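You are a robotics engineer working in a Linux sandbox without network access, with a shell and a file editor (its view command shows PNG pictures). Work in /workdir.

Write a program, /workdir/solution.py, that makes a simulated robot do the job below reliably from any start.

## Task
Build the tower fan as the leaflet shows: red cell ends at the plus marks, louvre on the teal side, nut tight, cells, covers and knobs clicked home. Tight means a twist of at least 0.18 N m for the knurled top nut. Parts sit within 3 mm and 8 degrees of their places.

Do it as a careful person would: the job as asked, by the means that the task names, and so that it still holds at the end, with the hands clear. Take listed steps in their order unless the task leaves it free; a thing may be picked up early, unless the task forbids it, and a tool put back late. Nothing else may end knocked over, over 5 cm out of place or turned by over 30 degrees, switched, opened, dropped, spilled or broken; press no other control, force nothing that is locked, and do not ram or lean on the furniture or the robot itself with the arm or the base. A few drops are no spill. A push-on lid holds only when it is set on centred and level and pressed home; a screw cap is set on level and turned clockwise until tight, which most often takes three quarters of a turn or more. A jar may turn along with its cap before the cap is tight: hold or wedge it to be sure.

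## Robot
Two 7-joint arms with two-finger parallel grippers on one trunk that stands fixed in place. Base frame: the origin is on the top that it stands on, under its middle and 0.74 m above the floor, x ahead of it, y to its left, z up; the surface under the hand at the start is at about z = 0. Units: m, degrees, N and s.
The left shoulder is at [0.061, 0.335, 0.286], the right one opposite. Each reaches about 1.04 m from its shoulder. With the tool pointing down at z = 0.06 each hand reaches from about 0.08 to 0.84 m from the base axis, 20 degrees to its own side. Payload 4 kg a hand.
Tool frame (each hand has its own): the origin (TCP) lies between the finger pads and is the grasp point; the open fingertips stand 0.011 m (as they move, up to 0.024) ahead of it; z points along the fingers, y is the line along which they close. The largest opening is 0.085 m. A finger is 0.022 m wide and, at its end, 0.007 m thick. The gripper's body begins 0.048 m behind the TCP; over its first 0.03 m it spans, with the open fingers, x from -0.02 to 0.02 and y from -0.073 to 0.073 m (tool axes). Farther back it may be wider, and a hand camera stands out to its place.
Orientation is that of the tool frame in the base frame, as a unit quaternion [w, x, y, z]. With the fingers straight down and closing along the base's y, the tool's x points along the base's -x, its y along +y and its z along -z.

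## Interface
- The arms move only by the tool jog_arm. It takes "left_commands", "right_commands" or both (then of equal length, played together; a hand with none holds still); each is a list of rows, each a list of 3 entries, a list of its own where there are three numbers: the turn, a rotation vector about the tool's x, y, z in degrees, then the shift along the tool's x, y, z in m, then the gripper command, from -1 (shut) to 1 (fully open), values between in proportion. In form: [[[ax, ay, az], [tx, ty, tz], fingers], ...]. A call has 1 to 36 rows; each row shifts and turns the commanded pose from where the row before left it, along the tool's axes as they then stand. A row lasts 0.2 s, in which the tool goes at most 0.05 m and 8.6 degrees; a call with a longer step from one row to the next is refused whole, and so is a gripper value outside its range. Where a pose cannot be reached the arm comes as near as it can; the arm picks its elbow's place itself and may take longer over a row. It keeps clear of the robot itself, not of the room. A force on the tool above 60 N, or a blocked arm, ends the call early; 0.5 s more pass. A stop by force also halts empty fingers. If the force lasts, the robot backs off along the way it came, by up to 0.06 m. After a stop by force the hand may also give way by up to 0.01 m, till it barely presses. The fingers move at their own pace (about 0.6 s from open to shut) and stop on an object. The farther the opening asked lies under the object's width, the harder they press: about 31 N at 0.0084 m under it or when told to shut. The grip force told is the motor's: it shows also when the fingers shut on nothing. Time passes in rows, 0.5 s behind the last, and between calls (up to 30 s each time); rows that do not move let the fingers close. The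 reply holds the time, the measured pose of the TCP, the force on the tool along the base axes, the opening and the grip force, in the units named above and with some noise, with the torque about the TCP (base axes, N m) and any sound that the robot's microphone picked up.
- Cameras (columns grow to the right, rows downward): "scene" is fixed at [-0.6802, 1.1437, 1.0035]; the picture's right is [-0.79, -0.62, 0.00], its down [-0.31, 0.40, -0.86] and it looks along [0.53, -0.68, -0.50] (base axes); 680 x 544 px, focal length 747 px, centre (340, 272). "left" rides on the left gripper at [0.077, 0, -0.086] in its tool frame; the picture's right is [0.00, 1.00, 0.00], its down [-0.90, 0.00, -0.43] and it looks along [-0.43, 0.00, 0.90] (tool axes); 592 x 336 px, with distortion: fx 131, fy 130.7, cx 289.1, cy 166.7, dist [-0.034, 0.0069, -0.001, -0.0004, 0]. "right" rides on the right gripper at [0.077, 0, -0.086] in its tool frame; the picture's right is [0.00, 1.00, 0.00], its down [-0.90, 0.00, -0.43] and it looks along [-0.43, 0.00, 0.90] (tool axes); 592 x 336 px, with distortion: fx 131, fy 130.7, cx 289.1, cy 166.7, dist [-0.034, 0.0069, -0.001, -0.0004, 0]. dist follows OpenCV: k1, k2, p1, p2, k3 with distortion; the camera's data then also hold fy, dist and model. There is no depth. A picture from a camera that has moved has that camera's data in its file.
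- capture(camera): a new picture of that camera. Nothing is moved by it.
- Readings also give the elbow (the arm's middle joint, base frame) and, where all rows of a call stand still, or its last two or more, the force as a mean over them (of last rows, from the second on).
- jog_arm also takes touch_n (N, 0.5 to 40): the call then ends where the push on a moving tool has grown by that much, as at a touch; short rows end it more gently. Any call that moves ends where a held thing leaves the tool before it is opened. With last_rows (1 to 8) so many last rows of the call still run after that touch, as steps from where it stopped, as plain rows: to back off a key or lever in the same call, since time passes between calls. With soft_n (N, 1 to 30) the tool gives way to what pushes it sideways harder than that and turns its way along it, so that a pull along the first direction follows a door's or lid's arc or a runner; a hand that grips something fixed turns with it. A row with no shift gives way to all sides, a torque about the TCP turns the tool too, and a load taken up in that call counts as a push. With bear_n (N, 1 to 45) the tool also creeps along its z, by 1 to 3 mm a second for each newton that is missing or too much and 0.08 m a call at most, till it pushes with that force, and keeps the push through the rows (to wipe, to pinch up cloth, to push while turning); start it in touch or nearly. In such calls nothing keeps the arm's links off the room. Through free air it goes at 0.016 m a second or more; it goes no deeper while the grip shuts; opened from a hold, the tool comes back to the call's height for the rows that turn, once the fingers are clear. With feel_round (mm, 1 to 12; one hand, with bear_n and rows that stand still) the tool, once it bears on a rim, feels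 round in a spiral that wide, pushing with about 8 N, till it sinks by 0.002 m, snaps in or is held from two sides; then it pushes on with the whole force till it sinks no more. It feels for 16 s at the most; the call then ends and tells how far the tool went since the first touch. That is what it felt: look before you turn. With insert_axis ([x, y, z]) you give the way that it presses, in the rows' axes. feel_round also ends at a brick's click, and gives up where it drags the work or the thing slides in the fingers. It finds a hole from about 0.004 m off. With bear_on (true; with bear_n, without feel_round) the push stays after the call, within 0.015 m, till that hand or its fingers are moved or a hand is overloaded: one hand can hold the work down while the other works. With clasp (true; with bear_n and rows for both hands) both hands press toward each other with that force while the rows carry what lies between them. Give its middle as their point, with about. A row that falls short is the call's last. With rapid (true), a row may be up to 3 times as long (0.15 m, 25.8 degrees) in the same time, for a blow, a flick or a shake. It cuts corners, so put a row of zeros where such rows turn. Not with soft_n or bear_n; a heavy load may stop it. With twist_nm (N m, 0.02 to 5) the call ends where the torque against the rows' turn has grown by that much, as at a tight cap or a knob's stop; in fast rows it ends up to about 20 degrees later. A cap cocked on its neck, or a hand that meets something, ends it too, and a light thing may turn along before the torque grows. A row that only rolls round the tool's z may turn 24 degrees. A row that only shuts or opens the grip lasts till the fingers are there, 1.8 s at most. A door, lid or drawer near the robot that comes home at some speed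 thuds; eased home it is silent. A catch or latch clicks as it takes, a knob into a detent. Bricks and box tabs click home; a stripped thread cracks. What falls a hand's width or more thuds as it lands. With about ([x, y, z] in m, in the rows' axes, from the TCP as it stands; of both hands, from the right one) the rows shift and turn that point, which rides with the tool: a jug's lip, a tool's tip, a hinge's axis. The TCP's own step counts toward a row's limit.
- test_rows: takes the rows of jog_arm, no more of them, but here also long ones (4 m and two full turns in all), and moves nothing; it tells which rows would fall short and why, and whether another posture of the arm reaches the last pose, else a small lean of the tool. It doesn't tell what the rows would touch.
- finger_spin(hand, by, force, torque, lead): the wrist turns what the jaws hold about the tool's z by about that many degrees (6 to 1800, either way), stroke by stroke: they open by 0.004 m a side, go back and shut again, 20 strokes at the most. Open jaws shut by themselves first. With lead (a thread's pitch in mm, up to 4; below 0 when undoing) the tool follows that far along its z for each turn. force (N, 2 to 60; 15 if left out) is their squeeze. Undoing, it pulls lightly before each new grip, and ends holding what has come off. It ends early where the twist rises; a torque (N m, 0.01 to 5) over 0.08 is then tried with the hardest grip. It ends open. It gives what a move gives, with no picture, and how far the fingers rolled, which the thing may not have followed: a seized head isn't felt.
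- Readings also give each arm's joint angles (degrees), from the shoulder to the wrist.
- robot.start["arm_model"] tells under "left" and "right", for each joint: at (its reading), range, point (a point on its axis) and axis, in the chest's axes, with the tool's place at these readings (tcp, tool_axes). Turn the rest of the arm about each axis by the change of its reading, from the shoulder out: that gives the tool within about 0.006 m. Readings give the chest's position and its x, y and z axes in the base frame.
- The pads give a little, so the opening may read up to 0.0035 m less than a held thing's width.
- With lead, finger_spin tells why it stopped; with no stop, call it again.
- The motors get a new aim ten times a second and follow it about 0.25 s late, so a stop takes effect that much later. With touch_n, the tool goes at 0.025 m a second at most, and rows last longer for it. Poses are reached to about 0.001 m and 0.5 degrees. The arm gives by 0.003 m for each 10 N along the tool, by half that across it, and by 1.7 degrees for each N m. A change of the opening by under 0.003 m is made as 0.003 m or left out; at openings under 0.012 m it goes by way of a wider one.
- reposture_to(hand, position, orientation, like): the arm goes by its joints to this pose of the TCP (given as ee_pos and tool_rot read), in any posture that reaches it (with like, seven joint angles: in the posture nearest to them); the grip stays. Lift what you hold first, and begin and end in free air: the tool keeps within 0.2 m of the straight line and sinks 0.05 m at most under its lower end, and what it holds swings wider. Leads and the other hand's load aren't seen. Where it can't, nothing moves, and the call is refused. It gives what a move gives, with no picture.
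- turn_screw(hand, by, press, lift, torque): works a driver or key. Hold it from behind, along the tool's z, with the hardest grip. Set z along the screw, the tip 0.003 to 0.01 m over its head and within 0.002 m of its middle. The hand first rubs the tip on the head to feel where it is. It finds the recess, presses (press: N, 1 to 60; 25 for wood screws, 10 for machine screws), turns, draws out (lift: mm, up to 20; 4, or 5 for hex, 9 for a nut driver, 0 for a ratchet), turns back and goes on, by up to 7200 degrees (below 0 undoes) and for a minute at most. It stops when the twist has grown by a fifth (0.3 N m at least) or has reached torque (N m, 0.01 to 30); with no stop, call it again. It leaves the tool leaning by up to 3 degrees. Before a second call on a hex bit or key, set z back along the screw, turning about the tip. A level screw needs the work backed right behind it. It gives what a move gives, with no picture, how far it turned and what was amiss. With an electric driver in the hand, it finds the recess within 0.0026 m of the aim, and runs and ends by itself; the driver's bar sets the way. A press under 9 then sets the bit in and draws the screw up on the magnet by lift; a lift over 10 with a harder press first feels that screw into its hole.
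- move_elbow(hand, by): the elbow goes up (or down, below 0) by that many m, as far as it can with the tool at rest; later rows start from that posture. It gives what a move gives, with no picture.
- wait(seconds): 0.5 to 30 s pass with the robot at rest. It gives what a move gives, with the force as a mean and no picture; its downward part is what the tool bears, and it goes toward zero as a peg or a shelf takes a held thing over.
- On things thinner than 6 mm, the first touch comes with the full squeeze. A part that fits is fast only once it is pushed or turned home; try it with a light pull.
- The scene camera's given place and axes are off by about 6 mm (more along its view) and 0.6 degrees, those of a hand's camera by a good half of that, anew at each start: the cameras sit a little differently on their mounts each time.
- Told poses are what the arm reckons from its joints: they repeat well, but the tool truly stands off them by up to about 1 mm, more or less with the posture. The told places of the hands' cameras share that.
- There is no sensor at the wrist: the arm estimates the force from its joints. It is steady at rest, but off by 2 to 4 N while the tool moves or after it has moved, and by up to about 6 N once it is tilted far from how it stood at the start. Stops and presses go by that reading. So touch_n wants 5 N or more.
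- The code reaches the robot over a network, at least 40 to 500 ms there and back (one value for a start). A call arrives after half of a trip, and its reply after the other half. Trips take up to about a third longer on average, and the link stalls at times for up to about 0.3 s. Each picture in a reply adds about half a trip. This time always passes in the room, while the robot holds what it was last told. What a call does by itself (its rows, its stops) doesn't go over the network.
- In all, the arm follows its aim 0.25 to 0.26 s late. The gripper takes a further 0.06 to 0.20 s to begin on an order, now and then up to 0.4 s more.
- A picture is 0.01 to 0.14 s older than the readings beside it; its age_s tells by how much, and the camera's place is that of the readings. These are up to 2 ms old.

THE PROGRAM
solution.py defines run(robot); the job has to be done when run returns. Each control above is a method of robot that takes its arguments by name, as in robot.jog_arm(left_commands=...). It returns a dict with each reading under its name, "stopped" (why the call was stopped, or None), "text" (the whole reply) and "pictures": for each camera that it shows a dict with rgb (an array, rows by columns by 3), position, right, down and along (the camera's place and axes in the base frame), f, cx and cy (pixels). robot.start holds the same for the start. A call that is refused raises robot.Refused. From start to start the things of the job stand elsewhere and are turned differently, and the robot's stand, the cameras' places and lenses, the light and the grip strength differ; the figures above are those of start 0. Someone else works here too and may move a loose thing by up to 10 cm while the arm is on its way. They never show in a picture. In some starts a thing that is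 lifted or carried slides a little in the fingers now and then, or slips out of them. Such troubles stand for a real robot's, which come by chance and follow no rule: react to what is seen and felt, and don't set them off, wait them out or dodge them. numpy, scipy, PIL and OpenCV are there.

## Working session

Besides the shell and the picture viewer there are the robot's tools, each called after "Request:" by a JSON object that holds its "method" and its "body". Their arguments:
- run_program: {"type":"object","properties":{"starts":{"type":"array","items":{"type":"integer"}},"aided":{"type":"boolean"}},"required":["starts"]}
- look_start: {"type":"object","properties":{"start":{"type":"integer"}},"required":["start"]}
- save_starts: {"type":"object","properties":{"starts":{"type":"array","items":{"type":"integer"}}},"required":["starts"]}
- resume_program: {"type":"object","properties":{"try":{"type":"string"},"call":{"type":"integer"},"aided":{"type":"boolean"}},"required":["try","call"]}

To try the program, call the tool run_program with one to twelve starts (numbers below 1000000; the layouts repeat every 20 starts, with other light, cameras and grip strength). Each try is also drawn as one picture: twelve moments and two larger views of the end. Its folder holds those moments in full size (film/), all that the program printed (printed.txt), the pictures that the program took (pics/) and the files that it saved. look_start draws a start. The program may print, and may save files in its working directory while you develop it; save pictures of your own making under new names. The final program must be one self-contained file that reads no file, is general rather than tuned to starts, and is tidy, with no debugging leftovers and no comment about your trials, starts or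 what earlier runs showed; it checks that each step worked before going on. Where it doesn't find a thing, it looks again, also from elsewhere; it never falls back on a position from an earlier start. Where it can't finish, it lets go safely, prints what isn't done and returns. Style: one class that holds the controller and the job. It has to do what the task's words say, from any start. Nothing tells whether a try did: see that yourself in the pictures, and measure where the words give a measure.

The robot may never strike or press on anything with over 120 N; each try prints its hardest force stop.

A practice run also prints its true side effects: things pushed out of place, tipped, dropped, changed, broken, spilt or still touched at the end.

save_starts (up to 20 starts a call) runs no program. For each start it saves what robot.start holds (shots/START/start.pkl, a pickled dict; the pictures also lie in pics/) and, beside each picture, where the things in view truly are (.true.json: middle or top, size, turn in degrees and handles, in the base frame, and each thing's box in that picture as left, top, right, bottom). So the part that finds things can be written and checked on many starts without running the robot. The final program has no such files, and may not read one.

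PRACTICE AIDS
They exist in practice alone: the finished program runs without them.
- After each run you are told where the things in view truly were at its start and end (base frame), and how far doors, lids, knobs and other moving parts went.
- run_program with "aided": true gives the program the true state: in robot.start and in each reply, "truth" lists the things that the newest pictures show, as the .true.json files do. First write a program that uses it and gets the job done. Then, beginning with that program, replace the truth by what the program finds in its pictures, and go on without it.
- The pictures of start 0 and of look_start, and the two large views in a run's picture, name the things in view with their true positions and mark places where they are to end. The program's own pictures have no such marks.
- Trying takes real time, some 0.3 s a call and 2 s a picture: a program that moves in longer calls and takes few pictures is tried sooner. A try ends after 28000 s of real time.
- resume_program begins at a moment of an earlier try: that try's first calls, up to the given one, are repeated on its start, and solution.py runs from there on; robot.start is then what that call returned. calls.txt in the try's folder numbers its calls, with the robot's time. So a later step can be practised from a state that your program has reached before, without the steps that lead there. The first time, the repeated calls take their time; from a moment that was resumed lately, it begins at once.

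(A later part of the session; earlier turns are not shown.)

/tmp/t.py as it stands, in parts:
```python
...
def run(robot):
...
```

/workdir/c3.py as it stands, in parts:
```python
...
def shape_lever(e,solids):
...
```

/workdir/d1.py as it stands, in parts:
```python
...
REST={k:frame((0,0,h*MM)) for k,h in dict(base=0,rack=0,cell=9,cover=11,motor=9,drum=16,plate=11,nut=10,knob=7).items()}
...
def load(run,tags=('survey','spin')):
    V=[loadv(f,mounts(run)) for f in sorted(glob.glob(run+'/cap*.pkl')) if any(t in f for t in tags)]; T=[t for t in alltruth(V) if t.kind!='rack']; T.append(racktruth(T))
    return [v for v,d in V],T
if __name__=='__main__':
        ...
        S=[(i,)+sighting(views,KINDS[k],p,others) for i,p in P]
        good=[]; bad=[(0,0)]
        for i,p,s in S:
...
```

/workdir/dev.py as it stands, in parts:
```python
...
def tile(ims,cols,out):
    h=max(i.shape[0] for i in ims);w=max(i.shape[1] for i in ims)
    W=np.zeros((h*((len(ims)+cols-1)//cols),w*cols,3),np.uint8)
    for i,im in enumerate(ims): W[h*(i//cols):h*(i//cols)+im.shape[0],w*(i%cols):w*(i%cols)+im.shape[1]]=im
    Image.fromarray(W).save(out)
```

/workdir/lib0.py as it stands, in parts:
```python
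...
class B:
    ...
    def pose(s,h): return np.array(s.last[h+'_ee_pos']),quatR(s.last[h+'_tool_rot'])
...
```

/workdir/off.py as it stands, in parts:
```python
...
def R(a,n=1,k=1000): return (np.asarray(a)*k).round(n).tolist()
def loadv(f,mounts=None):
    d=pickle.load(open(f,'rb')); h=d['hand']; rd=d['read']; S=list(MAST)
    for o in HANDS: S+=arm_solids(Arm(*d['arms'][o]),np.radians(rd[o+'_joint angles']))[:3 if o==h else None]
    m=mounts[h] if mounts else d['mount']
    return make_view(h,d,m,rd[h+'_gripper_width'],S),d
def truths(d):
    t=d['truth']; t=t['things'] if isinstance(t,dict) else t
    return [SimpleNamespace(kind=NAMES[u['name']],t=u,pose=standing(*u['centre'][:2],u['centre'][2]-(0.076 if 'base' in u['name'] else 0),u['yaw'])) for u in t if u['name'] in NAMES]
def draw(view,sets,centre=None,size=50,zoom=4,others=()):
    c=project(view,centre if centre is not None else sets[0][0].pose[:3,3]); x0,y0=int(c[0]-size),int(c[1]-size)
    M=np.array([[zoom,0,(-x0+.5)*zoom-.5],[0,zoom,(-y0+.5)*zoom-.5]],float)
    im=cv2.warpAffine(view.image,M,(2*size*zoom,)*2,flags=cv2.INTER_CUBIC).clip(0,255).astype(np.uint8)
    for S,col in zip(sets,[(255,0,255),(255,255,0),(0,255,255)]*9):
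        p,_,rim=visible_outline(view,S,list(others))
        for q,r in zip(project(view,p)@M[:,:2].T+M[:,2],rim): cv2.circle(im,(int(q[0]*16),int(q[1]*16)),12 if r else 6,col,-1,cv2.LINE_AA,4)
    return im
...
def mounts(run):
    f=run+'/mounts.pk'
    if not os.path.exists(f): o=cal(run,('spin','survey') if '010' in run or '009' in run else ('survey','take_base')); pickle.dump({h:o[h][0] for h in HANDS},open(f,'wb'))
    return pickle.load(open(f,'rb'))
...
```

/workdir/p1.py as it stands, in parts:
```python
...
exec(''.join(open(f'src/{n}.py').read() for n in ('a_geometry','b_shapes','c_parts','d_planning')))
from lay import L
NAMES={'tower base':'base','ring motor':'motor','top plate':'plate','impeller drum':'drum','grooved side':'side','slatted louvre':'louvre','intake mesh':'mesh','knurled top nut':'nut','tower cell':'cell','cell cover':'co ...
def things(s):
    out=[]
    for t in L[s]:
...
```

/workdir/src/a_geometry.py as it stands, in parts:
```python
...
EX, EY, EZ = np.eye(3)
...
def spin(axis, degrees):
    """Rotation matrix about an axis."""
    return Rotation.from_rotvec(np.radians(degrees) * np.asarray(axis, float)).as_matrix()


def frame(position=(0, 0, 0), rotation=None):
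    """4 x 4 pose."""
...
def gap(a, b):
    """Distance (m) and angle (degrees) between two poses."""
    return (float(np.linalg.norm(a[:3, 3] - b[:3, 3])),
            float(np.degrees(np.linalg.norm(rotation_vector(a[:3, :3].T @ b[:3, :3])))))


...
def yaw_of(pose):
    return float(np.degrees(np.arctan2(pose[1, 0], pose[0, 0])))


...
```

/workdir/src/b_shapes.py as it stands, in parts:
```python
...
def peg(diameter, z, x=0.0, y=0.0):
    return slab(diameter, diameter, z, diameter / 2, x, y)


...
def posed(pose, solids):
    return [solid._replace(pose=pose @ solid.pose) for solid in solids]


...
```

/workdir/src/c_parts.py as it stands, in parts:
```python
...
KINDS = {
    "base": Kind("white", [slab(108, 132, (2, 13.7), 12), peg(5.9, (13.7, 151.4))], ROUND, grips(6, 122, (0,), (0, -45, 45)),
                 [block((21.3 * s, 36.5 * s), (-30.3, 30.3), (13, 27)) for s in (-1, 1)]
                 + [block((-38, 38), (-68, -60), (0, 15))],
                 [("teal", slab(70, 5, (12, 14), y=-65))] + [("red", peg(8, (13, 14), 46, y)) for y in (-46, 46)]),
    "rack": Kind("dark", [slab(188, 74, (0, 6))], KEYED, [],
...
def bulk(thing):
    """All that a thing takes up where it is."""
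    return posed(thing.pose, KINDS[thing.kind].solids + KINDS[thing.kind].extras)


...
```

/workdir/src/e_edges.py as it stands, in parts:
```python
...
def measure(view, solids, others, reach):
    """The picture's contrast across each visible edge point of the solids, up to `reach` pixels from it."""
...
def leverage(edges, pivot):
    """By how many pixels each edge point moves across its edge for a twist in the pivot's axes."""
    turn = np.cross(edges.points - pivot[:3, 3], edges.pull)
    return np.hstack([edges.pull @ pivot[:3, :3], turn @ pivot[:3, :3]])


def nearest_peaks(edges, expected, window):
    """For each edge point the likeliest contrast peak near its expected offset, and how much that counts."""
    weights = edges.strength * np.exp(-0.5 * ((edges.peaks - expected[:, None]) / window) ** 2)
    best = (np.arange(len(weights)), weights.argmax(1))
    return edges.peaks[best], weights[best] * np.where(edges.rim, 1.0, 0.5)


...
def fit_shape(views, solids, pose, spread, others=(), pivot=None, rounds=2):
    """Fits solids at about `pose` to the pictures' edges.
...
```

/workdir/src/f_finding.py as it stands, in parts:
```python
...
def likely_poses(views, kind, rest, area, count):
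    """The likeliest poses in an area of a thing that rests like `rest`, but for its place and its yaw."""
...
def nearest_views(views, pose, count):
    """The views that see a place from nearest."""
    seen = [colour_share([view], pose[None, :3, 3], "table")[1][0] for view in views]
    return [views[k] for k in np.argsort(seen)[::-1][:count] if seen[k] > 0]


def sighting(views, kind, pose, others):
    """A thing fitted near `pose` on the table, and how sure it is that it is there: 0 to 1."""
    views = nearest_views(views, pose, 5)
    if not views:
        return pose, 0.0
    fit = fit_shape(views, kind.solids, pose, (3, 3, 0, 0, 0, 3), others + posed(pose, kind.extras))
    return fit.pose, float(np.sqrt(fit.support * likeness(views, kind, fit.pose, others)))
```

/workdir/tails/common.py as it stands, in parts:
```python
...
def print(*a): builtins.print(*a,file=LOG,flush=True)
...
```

```bash
cd /workdir && export OMP_NUM_THREADS=1 OPENBLAS_NUM_THREADS=1 && python - <<'E'
s=open('d1.py').read()
s=s.replace("bad=[(0,0)]","bad=[(0,[0])]").replace("    return [v for v,d in V],T","""    from lay import L
    for t in truths(dict(truth=L[int(run.split('start')[1])%20])):
        if t.kind=='knob' and not any(u.kind==t.kind and gap(u.pose,t.pose)[0]<0.004 for u in T): T.append(t)
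    return [v for v,d in V],T""")
open('d1.py','w').write(s)
E
(python d1.py 0 2 > /tmp/o0 2>&1 & python d1.py 1 2 > /tmp/o1 2>&1; wait); cat /tmp/o0 /tmp/o1
```

```text
_start0 18 base #0:0.68/1.4 !0.2 | rack #0:0.37/3.5 !0.23 | cover #0:0.68/2.8 #1:0.72/2.6 !0.35 | plate #0:0.66/0.8 !0.28 | cell #0:0.56/1.3 #1:0.59/1.9 !0.17 | drum #0:0.58/2.2 #1:0.58/2.0 #2:0.59/2.2 !0.27 | motor #0:0.55/2.3 !0.27 | knob #1:0.52/1.1 !0.64[175.0, -456.0] | nut #0:0.42/1.3 !0.36[447.0, 551.0]
start14 18 base #0:0.78/0.2 !0.19 | rack #0:0.36/0.5 !0.28 | cover #0:0.73/0.5 #1:0.65/0.3 !0.35 | plate #0:0.67/1.0 !0.27 | cell #0:0.70/1.2 #1:0.69/0.8 !0.14 | drum #0:0.69/0.4 #1:0.67/1.0 #2:0.65/1.1 !0.22 | motor #0:0.67/1.3 !0.3 | knob #0:0.68/1.8 !0.69[72.0, -491.0] | nut #0:0.60/1.2 !0.4[425.0, -304.0]
start22 17 base #0:0.77/0.5 !0.19 | rack #0:0.42/1.2 !0.21 | cover #0:0.76/1.1 #1:0.77/0.4 !0.39[-116.0, -754.0] | plate #0:0.78/1.5 !0.27 | cell #0:0.69/0.8 #1:0.67/0.9 !0.15 | drum #0:0.67/1.3 #1:0.65/0.7 #2:0.62/0.9 !0.29 | motor #0:0.55/1.3 !0.35 | knob #0:0.64/0.5 #1:0.69/1.4 !0.21 | nut #0:0.61/0.8 !0.35
start24 15 base #0:0.80/1.4 !0.2 | rack  MISSING !0.28 | cover #0:0.68/1.9 #1:0.69/1.7 !0.45[-117.0, -716.0] | plate #6:0.50/1.7 !0.27 | cell #0:0.73/1.2 #1:0.55/2.2 !0.14 | drum #0:0.69/0.7 #1:0.64/1.2 #2:0.60/1.5 !0.34 | motor #0:0.63/1.3 !0.29 | knob #1:0.67/2.1 !0.68[278.0, -437.0] | nut #0:0.63/1.5 !0.43[497.0, 431.0]
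start26 16 base #0:0.77/1.4 !0.19 | rack #0:0.32/1.1 !0.22 | cover #0:0.71/1.1 #1:0.63/1.4 !0.46[-117.0, -752.0] | plate #0:0.65/2.3 !0.29 | cell #0:0.70/1.2 #1:0.65/0.8 !0.14 | drum #0:0.64/1.5 #1:0.63/1.5 #2:0.59/0.9 !0.31 | motor #0:0.56/1.5 !0.23 | knob #0:0.66/1.7 #1:0.69/1.1 !0.23 | nut #0:0.69/1.0 !0.46[503.0, -714.0]
start29 16 base #0:0.75/1.3 !0.19 | rack #0:0.47/2.1 !0.25 | cover #0:0.73/0.4 #1:0.70/0.7 !0.39[-115.0, -751.0] | plate #0:0.67/0.8 !0.23 | cell #0:0.67/1.0 #1:0.65/1.2 !0.14 | drum #0:0.69/1.1 #1:0.63/1.2 #2:0.61/1.2 !0.29 | motor #0:0.63/0.9 !0.37[-103.0, -790.0] | knob #0:0.68/1.3 #1:0.71/2.1 !0.23 | nut #0:0.69/1.9 !0.43[504.0, -711.0]
start32 15 base #0:0.76/1.9 !0.19 | rack #4:0.28/1.7 !0.3 | cover #0:0.75/0.7 #1:0.69/1.1 !0.33 | plate #0:0.74/1.2 !0.25 | cell #0:0.62/1.2 #1:0.66/1.8 !0 | drum #0:0.60/0.9 #1:0.60/1.1 #2:0.58/1.4 !0.2 | motor #0:0.53/0.9 !0.2 | knob #0:0.70/1.5 #1:0.62/1.4 !0.21 | nut #0:0.64/1.3 !0.35
start36 15 base #0:0.77/0.9 !0.2 | rack #0:0.41/2.0 !0.27 | cover #0:0.74/0.8 #1:0.72/1.4 !0.42[-100.0, -719.0] | plate #0:0.67/1.5 !0.31 | cell #0:0.68/1.5 #1:0.63/1.0 !0.1 | drum #0:0.66/1.2 #1:0.65/1.2 #2:0.64/0.6 !0.3 | motor #0:0.62/0.7 !0.27 | knob #0:0.63/2.0 #1:0.65/1.1 !0.21 | nut  MISSING !0.4[505.0, -647.0]
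_start1 18 base #0:0.77/1.1 !0.19 | rack #0:0.46/1.6 !0.25 | cover #0:0.71/1.1 #1:0.72/0.5 !0.34 | plate #0:0.60/2.0 !0.31 | cell #0:0.61/0.3 #1:0.63/1.2 !0.11 | drum #0:0.60/1.7 #1:0.66/2.0 #2:0.64/0.9 !0.22 | motor #0:0.60/0.8 !0.22 | knob #0:0.70/1.5 #1:0.70/2.1 !0.31 | nut #0:0.62/1.3 !0.38[480.0, -244.0]
_start8 18 base #0:0.66/1.9 !0.2 | rack #0:0.28/4.1 !0.18 | cover #0:0.70/1.3 #1:0.66/0.5 !0.51[-129.0, -704.0] | plate #0:0.69/0.6 !0.35 | cell #0:0.57/0.9 #1:0.58/1.1 !0.1 | drum #0:0.62/0.8 #1:0.61/1.1 #2:0.63/1.2 !0.34 | motor #0:0.43/1.2 !0.24 | knob #0:0.47/0.9 #1:0.57/0.4 !0.26 | nut #0:0.49/2.3 !0.4[512.0, -392.0]
start23 16 base #0:0.75/1.6 !0.19 | rack #0:0.40/0.6 !0.23 | cover #0:0.71/0.6 #1:0.63/2.0 !0.46[-118.0, -753.0] | plate #1:0.62/0.3 !0.31 | cell #0:0.60/1.6 #1:0.54/2.8 !0.14 | drum #0:0.68/1.8 #1:0.60/1.3 #2:0.61/2.3 !0.3 | motor #0:0.47/2.0 !0.33 | knob #0:0.62/0.8 #1:0.57/2.3 !0.25 | nut #0:0.60/0.5 !0.37[500.0, 364.0]
start25 16 base #0:0.75/0.3 !0.19 | rack #0:0.42/0.9 !0.31 | cover #0:0.75/0.6 #1:0.71/0.8 !0.46[-103.0, -717.0] | plate #0:0.74/0.9 !0.27 | cell #0:0.69/0.3 #1:0.64/1.4 !0.14 | drum #0:0.68/0.4 #1:0.67/0.8 #2:0.64/0.7 !0.29 | motor #0:0.66/0.7 !0.28 | knob #0:0.68/1.0 #1:0.70/0.4 !0.19 | nut #0:0.69/0.6 !0.41[505.0, -645.0]
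start27 16 base #0:0.78/1.4 !0.24 | rack #0:0.44/1.4 !0.29 | cover #0:0.77/2.1 #1:0.70/2.4 !0.44[-118.0, -749.0] | plate #0:0.71/0.6 !0.27 | cell #0:0.67/2.1 #1:0.70/1.8 !0.12 | drum #0:0.72/1.3 #1:0.68/1.4 #2:0.61/2.2 !0.3 | motor #0:0.55/2.3 !0.32 | knob #0:0.71/0.9 #1:0.69/0.8 !0.2 | nut #0:0.60/0.7 !0.41[505.0, -715.0]
start30 16 base #0:0.81/1.0 !0.19 | rack #3:0.33/0.1 !0.23 | cover #0:0.76/1.3 #1:0.75/1.2 !0.34 | plate #0:0.71/1.0 !0.28 | cell #0:0.62/0.4 #1:0.62/2.3 !0.15 | drum #0:0.63/0.8 #1:0.60/1.7 #2:0.61/1.4 !0.22 | motor #0:0.54/1.3 !0.2 | knob #0:0.59/1.9 #1:0.58/1.5 !0.22 | nut #0:0.52/1.8 !0.31
start33 16 base #0:0.75/0.9 !0.19 | rack #0:0.34/0.7 !0.21 | cover #0:0.73/1.3 #1:0.74/0.5 !0.4[-115.0, -750.0] | plate #0:0.52/1.5 !0.25 | cell #0:0.73/1.4 #1:0.67/0.8 !0.11 | drum #0:0.68/0.9 #1:0.67/1.2 #2:0.68/0.3 !0.29 | motor #0:0.58/0.5 !0.3 | knob #0:0.72/1.1 #1:0.65/1.4 !0.23 | nut #0:0.68/0.7 !0.37[460.0, -397.0]
start37 15 base #0:0.77/0.6 !0.19 | rack #0:0.39/1.6 !0.23 | cover #0:0.70/1.0 #1:0.75/0.5 !0.43[-116.0, -755.0] | plate #0:0.70/1.1 !0.34 | cell #0:0.63/0.6 #1:0.63/0.6 !0.14 | drum #0:0.66/0.5 #1:0.66/0.4 #2:0.63/0.2 !0.29 | motor #0:0.55/0.5 !0.34 | knob #0:0.62/1.1 #1:0.66/1.6 !0.23 | nut #0:0.49/0.8 !0.36[531.0, 14.0]
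```

```bash
cd /workdir && export OMP_NUM_THREADS=1 OPENBLAS_NUM_THREADS=1 && cat > s6.py <<'E'
from d1 import *
ims=[]
for run,k,sz in (('runs/010_start36','nut',25),('runs/010_start24','rack',50),('runs/010_start32','rack',50)):
    views,T=load(run); t=[t for t in T if t.kind==k][0]; print(R(t.pose[:3,3]),sighting(views,KINDS[k],t.pose,[])[1])
    print([(R(p[:2,3],0),round(yaw_of(p))) for p in likely_poses(views,KINDS[k],REST[k],WORKTOP,14)])
    vs=nearest_views(views,t.pose,5); ims+=[draw(v,[posed(t.pose,KINDS[k].solids)],t.pose[:3,3],sz,150//sz) for v in (vs*5)[:5]]
tile(ims,5,'v/a.png')
E
python s6.py
```

```text
[-31.0, -326.0, 10.0] 0.3359798374180441
[([507.0, -648.0], 0), ([507.0, -303.0], 0), ([237.0, -123.0], 0), ([369.0, -192.0], 0), ([318.0, -231.0], 0), ([354.0, -243.0], 0), ([135.0, -114.0], 0), ([333.0, -183.0], 0), ([501.0, 483.0], 0), ([507.0, -690.0], 0), ([501.0, 465.0], 0), ([507.0, 651.0], 0), ([483.0, 93.0], 0), ([498.0, 432.0], 0)]
[385.2, -394.0, 0.0] 0.2687512893500641
[([-42.0, -828.0], 85), ([528.0, 603.0], -5), ([-45.0, -777.0], -90), ([357.0, -387.0], -80), ([375.0, -387.0], -65), ([354.0, -243.0], 85), ([348.0, -339.0], -85), ([-144.0, 471.0], 30), ([-135.0, 489.0], 80), ([-132.0, 507.0], 80), ([-21.0, -762.0], -115), ([579.0, 588.0], 175), ([564.0, 600.0], 5), ([579.0, 603.0], 0)]
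[316.0, -215.1, 0.0] 0.28076653637018567
[([-66.0, -780.0], 85), ([-57.0, -729.0], -90), ([-57.0, -753.0], -90), ([-36.0, -729.0], -90), ([318.0, -213.0], -90), ([-150.0, -468.0], -55), ([-177.0, -429.0], 130), ([-162.0, -450.0], -55), ([309.0, -159.0], -105), ([315.0, -117.0], 90), ([303.0, -195.0], -100), ([-90.0, -783.0], 90), ([-57.0, -678.0], -90), ([276.0, -183.0], -130)]
```

View /workdir/v/a.png

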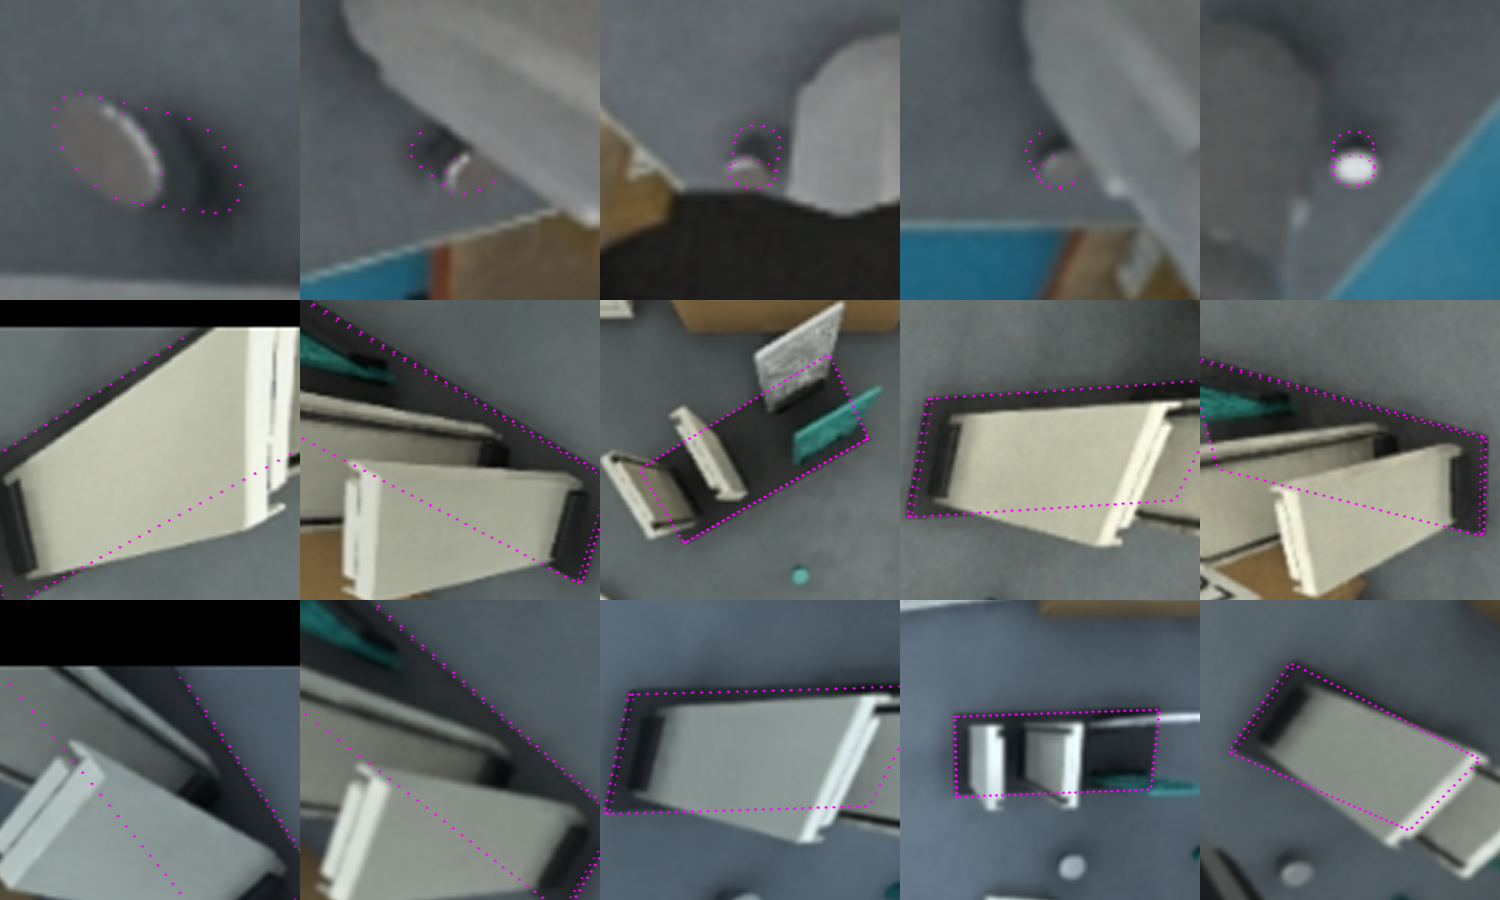

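```bash
cd /workdir && export OMP_NUM_THREADS=1 OPENBLAS_NUM_THREADS=1 && ls runs/007_start15/cap* | xargs -n1 basename | tr '\n' ' ' && cat > s4.py <<'E'
from off import *
M=mounts('runs/007_start15'); ims=[]
fs=sorted(glob.glob('runs/007_start15/cap*side.pkl'))
for f in fs[:6]:
    v,d=loadv(f,M); T=[t for t in truths(d) if t.kind=='side']; T.sort(key=lambda t:gap(t.pose,v.pose@frame((0,0,.15)))[0]); t=T[0]
    print(f,t.t['size'],t.t['centre'],t.t['yaw'],t.t['tilt'])
    ims.append(draw(v,[posed(t.pose,KINDS['side'].solids)],t.pose[:3,3]+(0,0,0.02),66,4))
tile(ims,3,'v/a.png')
E
python s4.py
```

```text
cap_0006_survey.pkl cap_0009_survey.pkl cap_0012_survey.pkl cap_0016_survey.pkl cap_0020_survey.pkl cap_0023_survey.pkl cap_0026_survey.pkl cap_0030_survey.pkl cap_0035_take_base.pkl cap_0045_base.pkl cap_0050_take_cell.pkl cap_0057_put_cell.pkl cap_0065_after_cell.pkl cap_0069_take_cell.pkl cap_0075_put_cell.pkl cap_0083_after_cell.pkl cap_0088_take_cover.pkl cap_0094_put_cover.pkl cap_0102_after_cover.pkl cap_0106_take_cover.pkl cap_0112_put_cover.pkl cap_0120_after_cover.pkl cap_0124_take_motor.pkl cap_0131_put_motor.pkl cap_0137_after_motor.pkl cap_0141_take_drum.pkl cap_0148_put_drum.pkl cap_0154_after_drum.pkl cap_0159_take_drum.pkl cap_0166_put_drum.pkl cap_0172_after_drum.pkl cap_0176_take_drum.pkl cap_0183_put_drum.pkl cap_0189_after_drum.pkl cap_0193_take_side.pkl cap_0199_put_side.pkl cap_0207_after_side.pkl cap_0211_take_side.pkl cap_0217_put_side.pkl cap_0225_after_side.pkl runs/007_start15/cap_0193_take_side.pkl [0.01, 0.054, 0.118] [0.312, -0.171, 0.065] 120.0 0
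runs/007_start15/cap_0199_put_side.pkl [0.01, 0.054, 0.118] [0.252, -0.072, 0.092] -111.0 1
runs/007_start15/cap_0207_after_side.pkl [0.01, 0.054, 0.118] [0.251, -0.073, 0.073] -111.0 0
runs/007_start15/cap_0211_take_side.pkl [0.01, 0.054, 0.118] [0.337, -0.215, 0.065] -60.0 0
runs/007_start15/cap_0217_put_side.pkl [0.01, 0.054, 0.118] [0.272, -0.019, 0.092] 68.0 0
runs/007_start15/cap_0225_after_side.pkl [0.01, 0.054, 0.118] [0.271, -0.019, 0.073] 69.0 0
```

View /workdir/v/a.png

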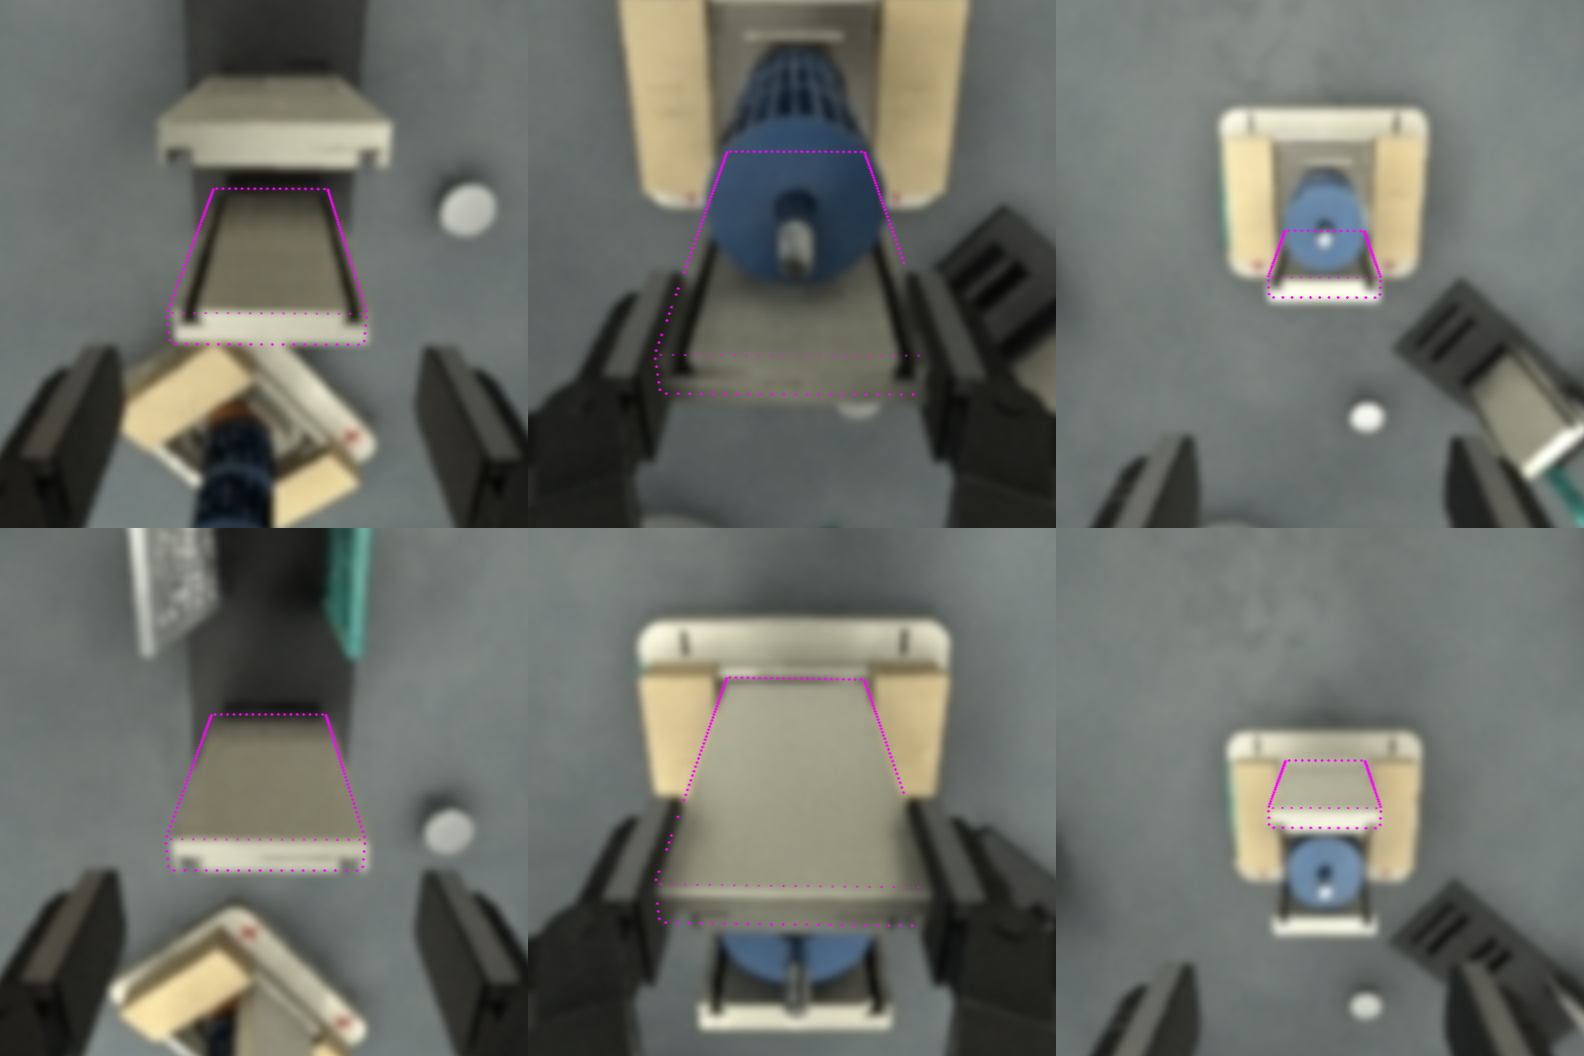

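```bash
cd /workdir && export OMP_NUM_THREADS=1 OPENBLAS_NUM_THREADS=1 && cat > c5.py <<'E'
from d1 import *
from c3 import shape_lever
KINDS['nut']=KINDS['nut']._replace(solids=[peg(25,(-2,10)),peg(15,(-10,-2))])
acc={}
for run in sorted(glob.glob('runs/010*')):
    views,T=load(run)
    for t in T:
        if t.kind in('base',): continue
        K=KINDS[t.kind]; oth=[s for u in T if u is not t for s in bulk(u)]+posed(t.pose,K.extras)
        vs=[v for v in views if gap(v.pose,t.pose)[0]<0.36]
        if len(vs)<2: continue
        if t.kind in('louvre','mesh'): t.pose=t.pose@frame(rotation=spin(EX,-3))
        p=fit_shape(vs,K.solids,t.pose,(1.5,1.5,0,1,1,1) if t.kind in('side','louvre','mesh') else (1.5,1.5,0,0,0,1),oth).pose
        rows=[];rhs=[]
        for i,v in enumerate(vs):
            e=measure(v,posed(p,K.solids),oth,2)
            if len(e.points)<5: continue
            pk,w=nearest_peaks(e,np.zeros(len(e.points)),0.7); w=np.sqrt(w)/0.5
            slack=np.zeros((len(pk),6*len(vs))); slack[:,6*i:6*i+6]=leverage(e,v.pose)*np.r_[[.6e-3]*3,[.001]*3]
            sl=shape_lever(e,posed(p,K.solids))*1e-3; n=sl.shape[1]
            rows.append(w[:,None]*np.hstack([sl,leverage(e,frame(p[:3,3]))*[.1,.1,0,0,0,.1],slack])); rhs.append(w*pk)
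        if not rows: continue
        J=np.vstack(rows); r=np.concatenate(rhs); N=J.T@J; g=J.T@r; N[n:,n:]+=np.eye(len(N)-n)
        X=np.linalg.solve(N[n:,n:],np.column_stack([N[n:,:n],g[n:]])); a=acc.setdefault(t.kind,[0,0]); a[0]=a[0]+N[:n,:n]-N[:n,n:]@X[:,:n]; a[1]=a[1]+g[:n]-N[:n,n:]@X[:,n]
for k,(A,b) in acc.items(): print(k,np.linalg.solve(A+np.eye(len(A))*.3,b).round(2),np.sqrt(np.diag(np.linalg.inv(A+np.eye(len(A))*.3))).round(2))
E
python c5.py
```

```text
plate [ 0.15  0.21 -0.43  2.65] [0.06 0.05 0.39 0.47]
drum [-0.13  0.17  0.42] [0.03 0.26 0.3 ]
side [0.11 0.07 0.22 1.21] [0.02 0.03 0.13 0.27]
louvre [-0.3   0.05  0.23  0.13] [0.11 0.05 0.42 0.81]
mesh [-0.06  0.23 -0.26  0.9 ] [0.1  0.04 0.46 0.96]
cell [-0.34 -0.54  0.54] [0.02 1.29 1.29]
motor [-0.   -0.36  0.98] [0.04 0.37 0.4 ]
rack [ 0.49  0.62 -0.2   0.75] [0.33 0.13 0.86 0.89]
nut [-0.53  0.22  0.75 -0.08  0.   -0.17] [0.13 0.95 1.11 1.17 1.83 1.55]
cover [ 0.05 -0.01 -0.27  0.75] [0.09 0.04 0.48 0.56]
knob [-0.45 -0.25  0.38] [0.21 1.22 1.26]
```

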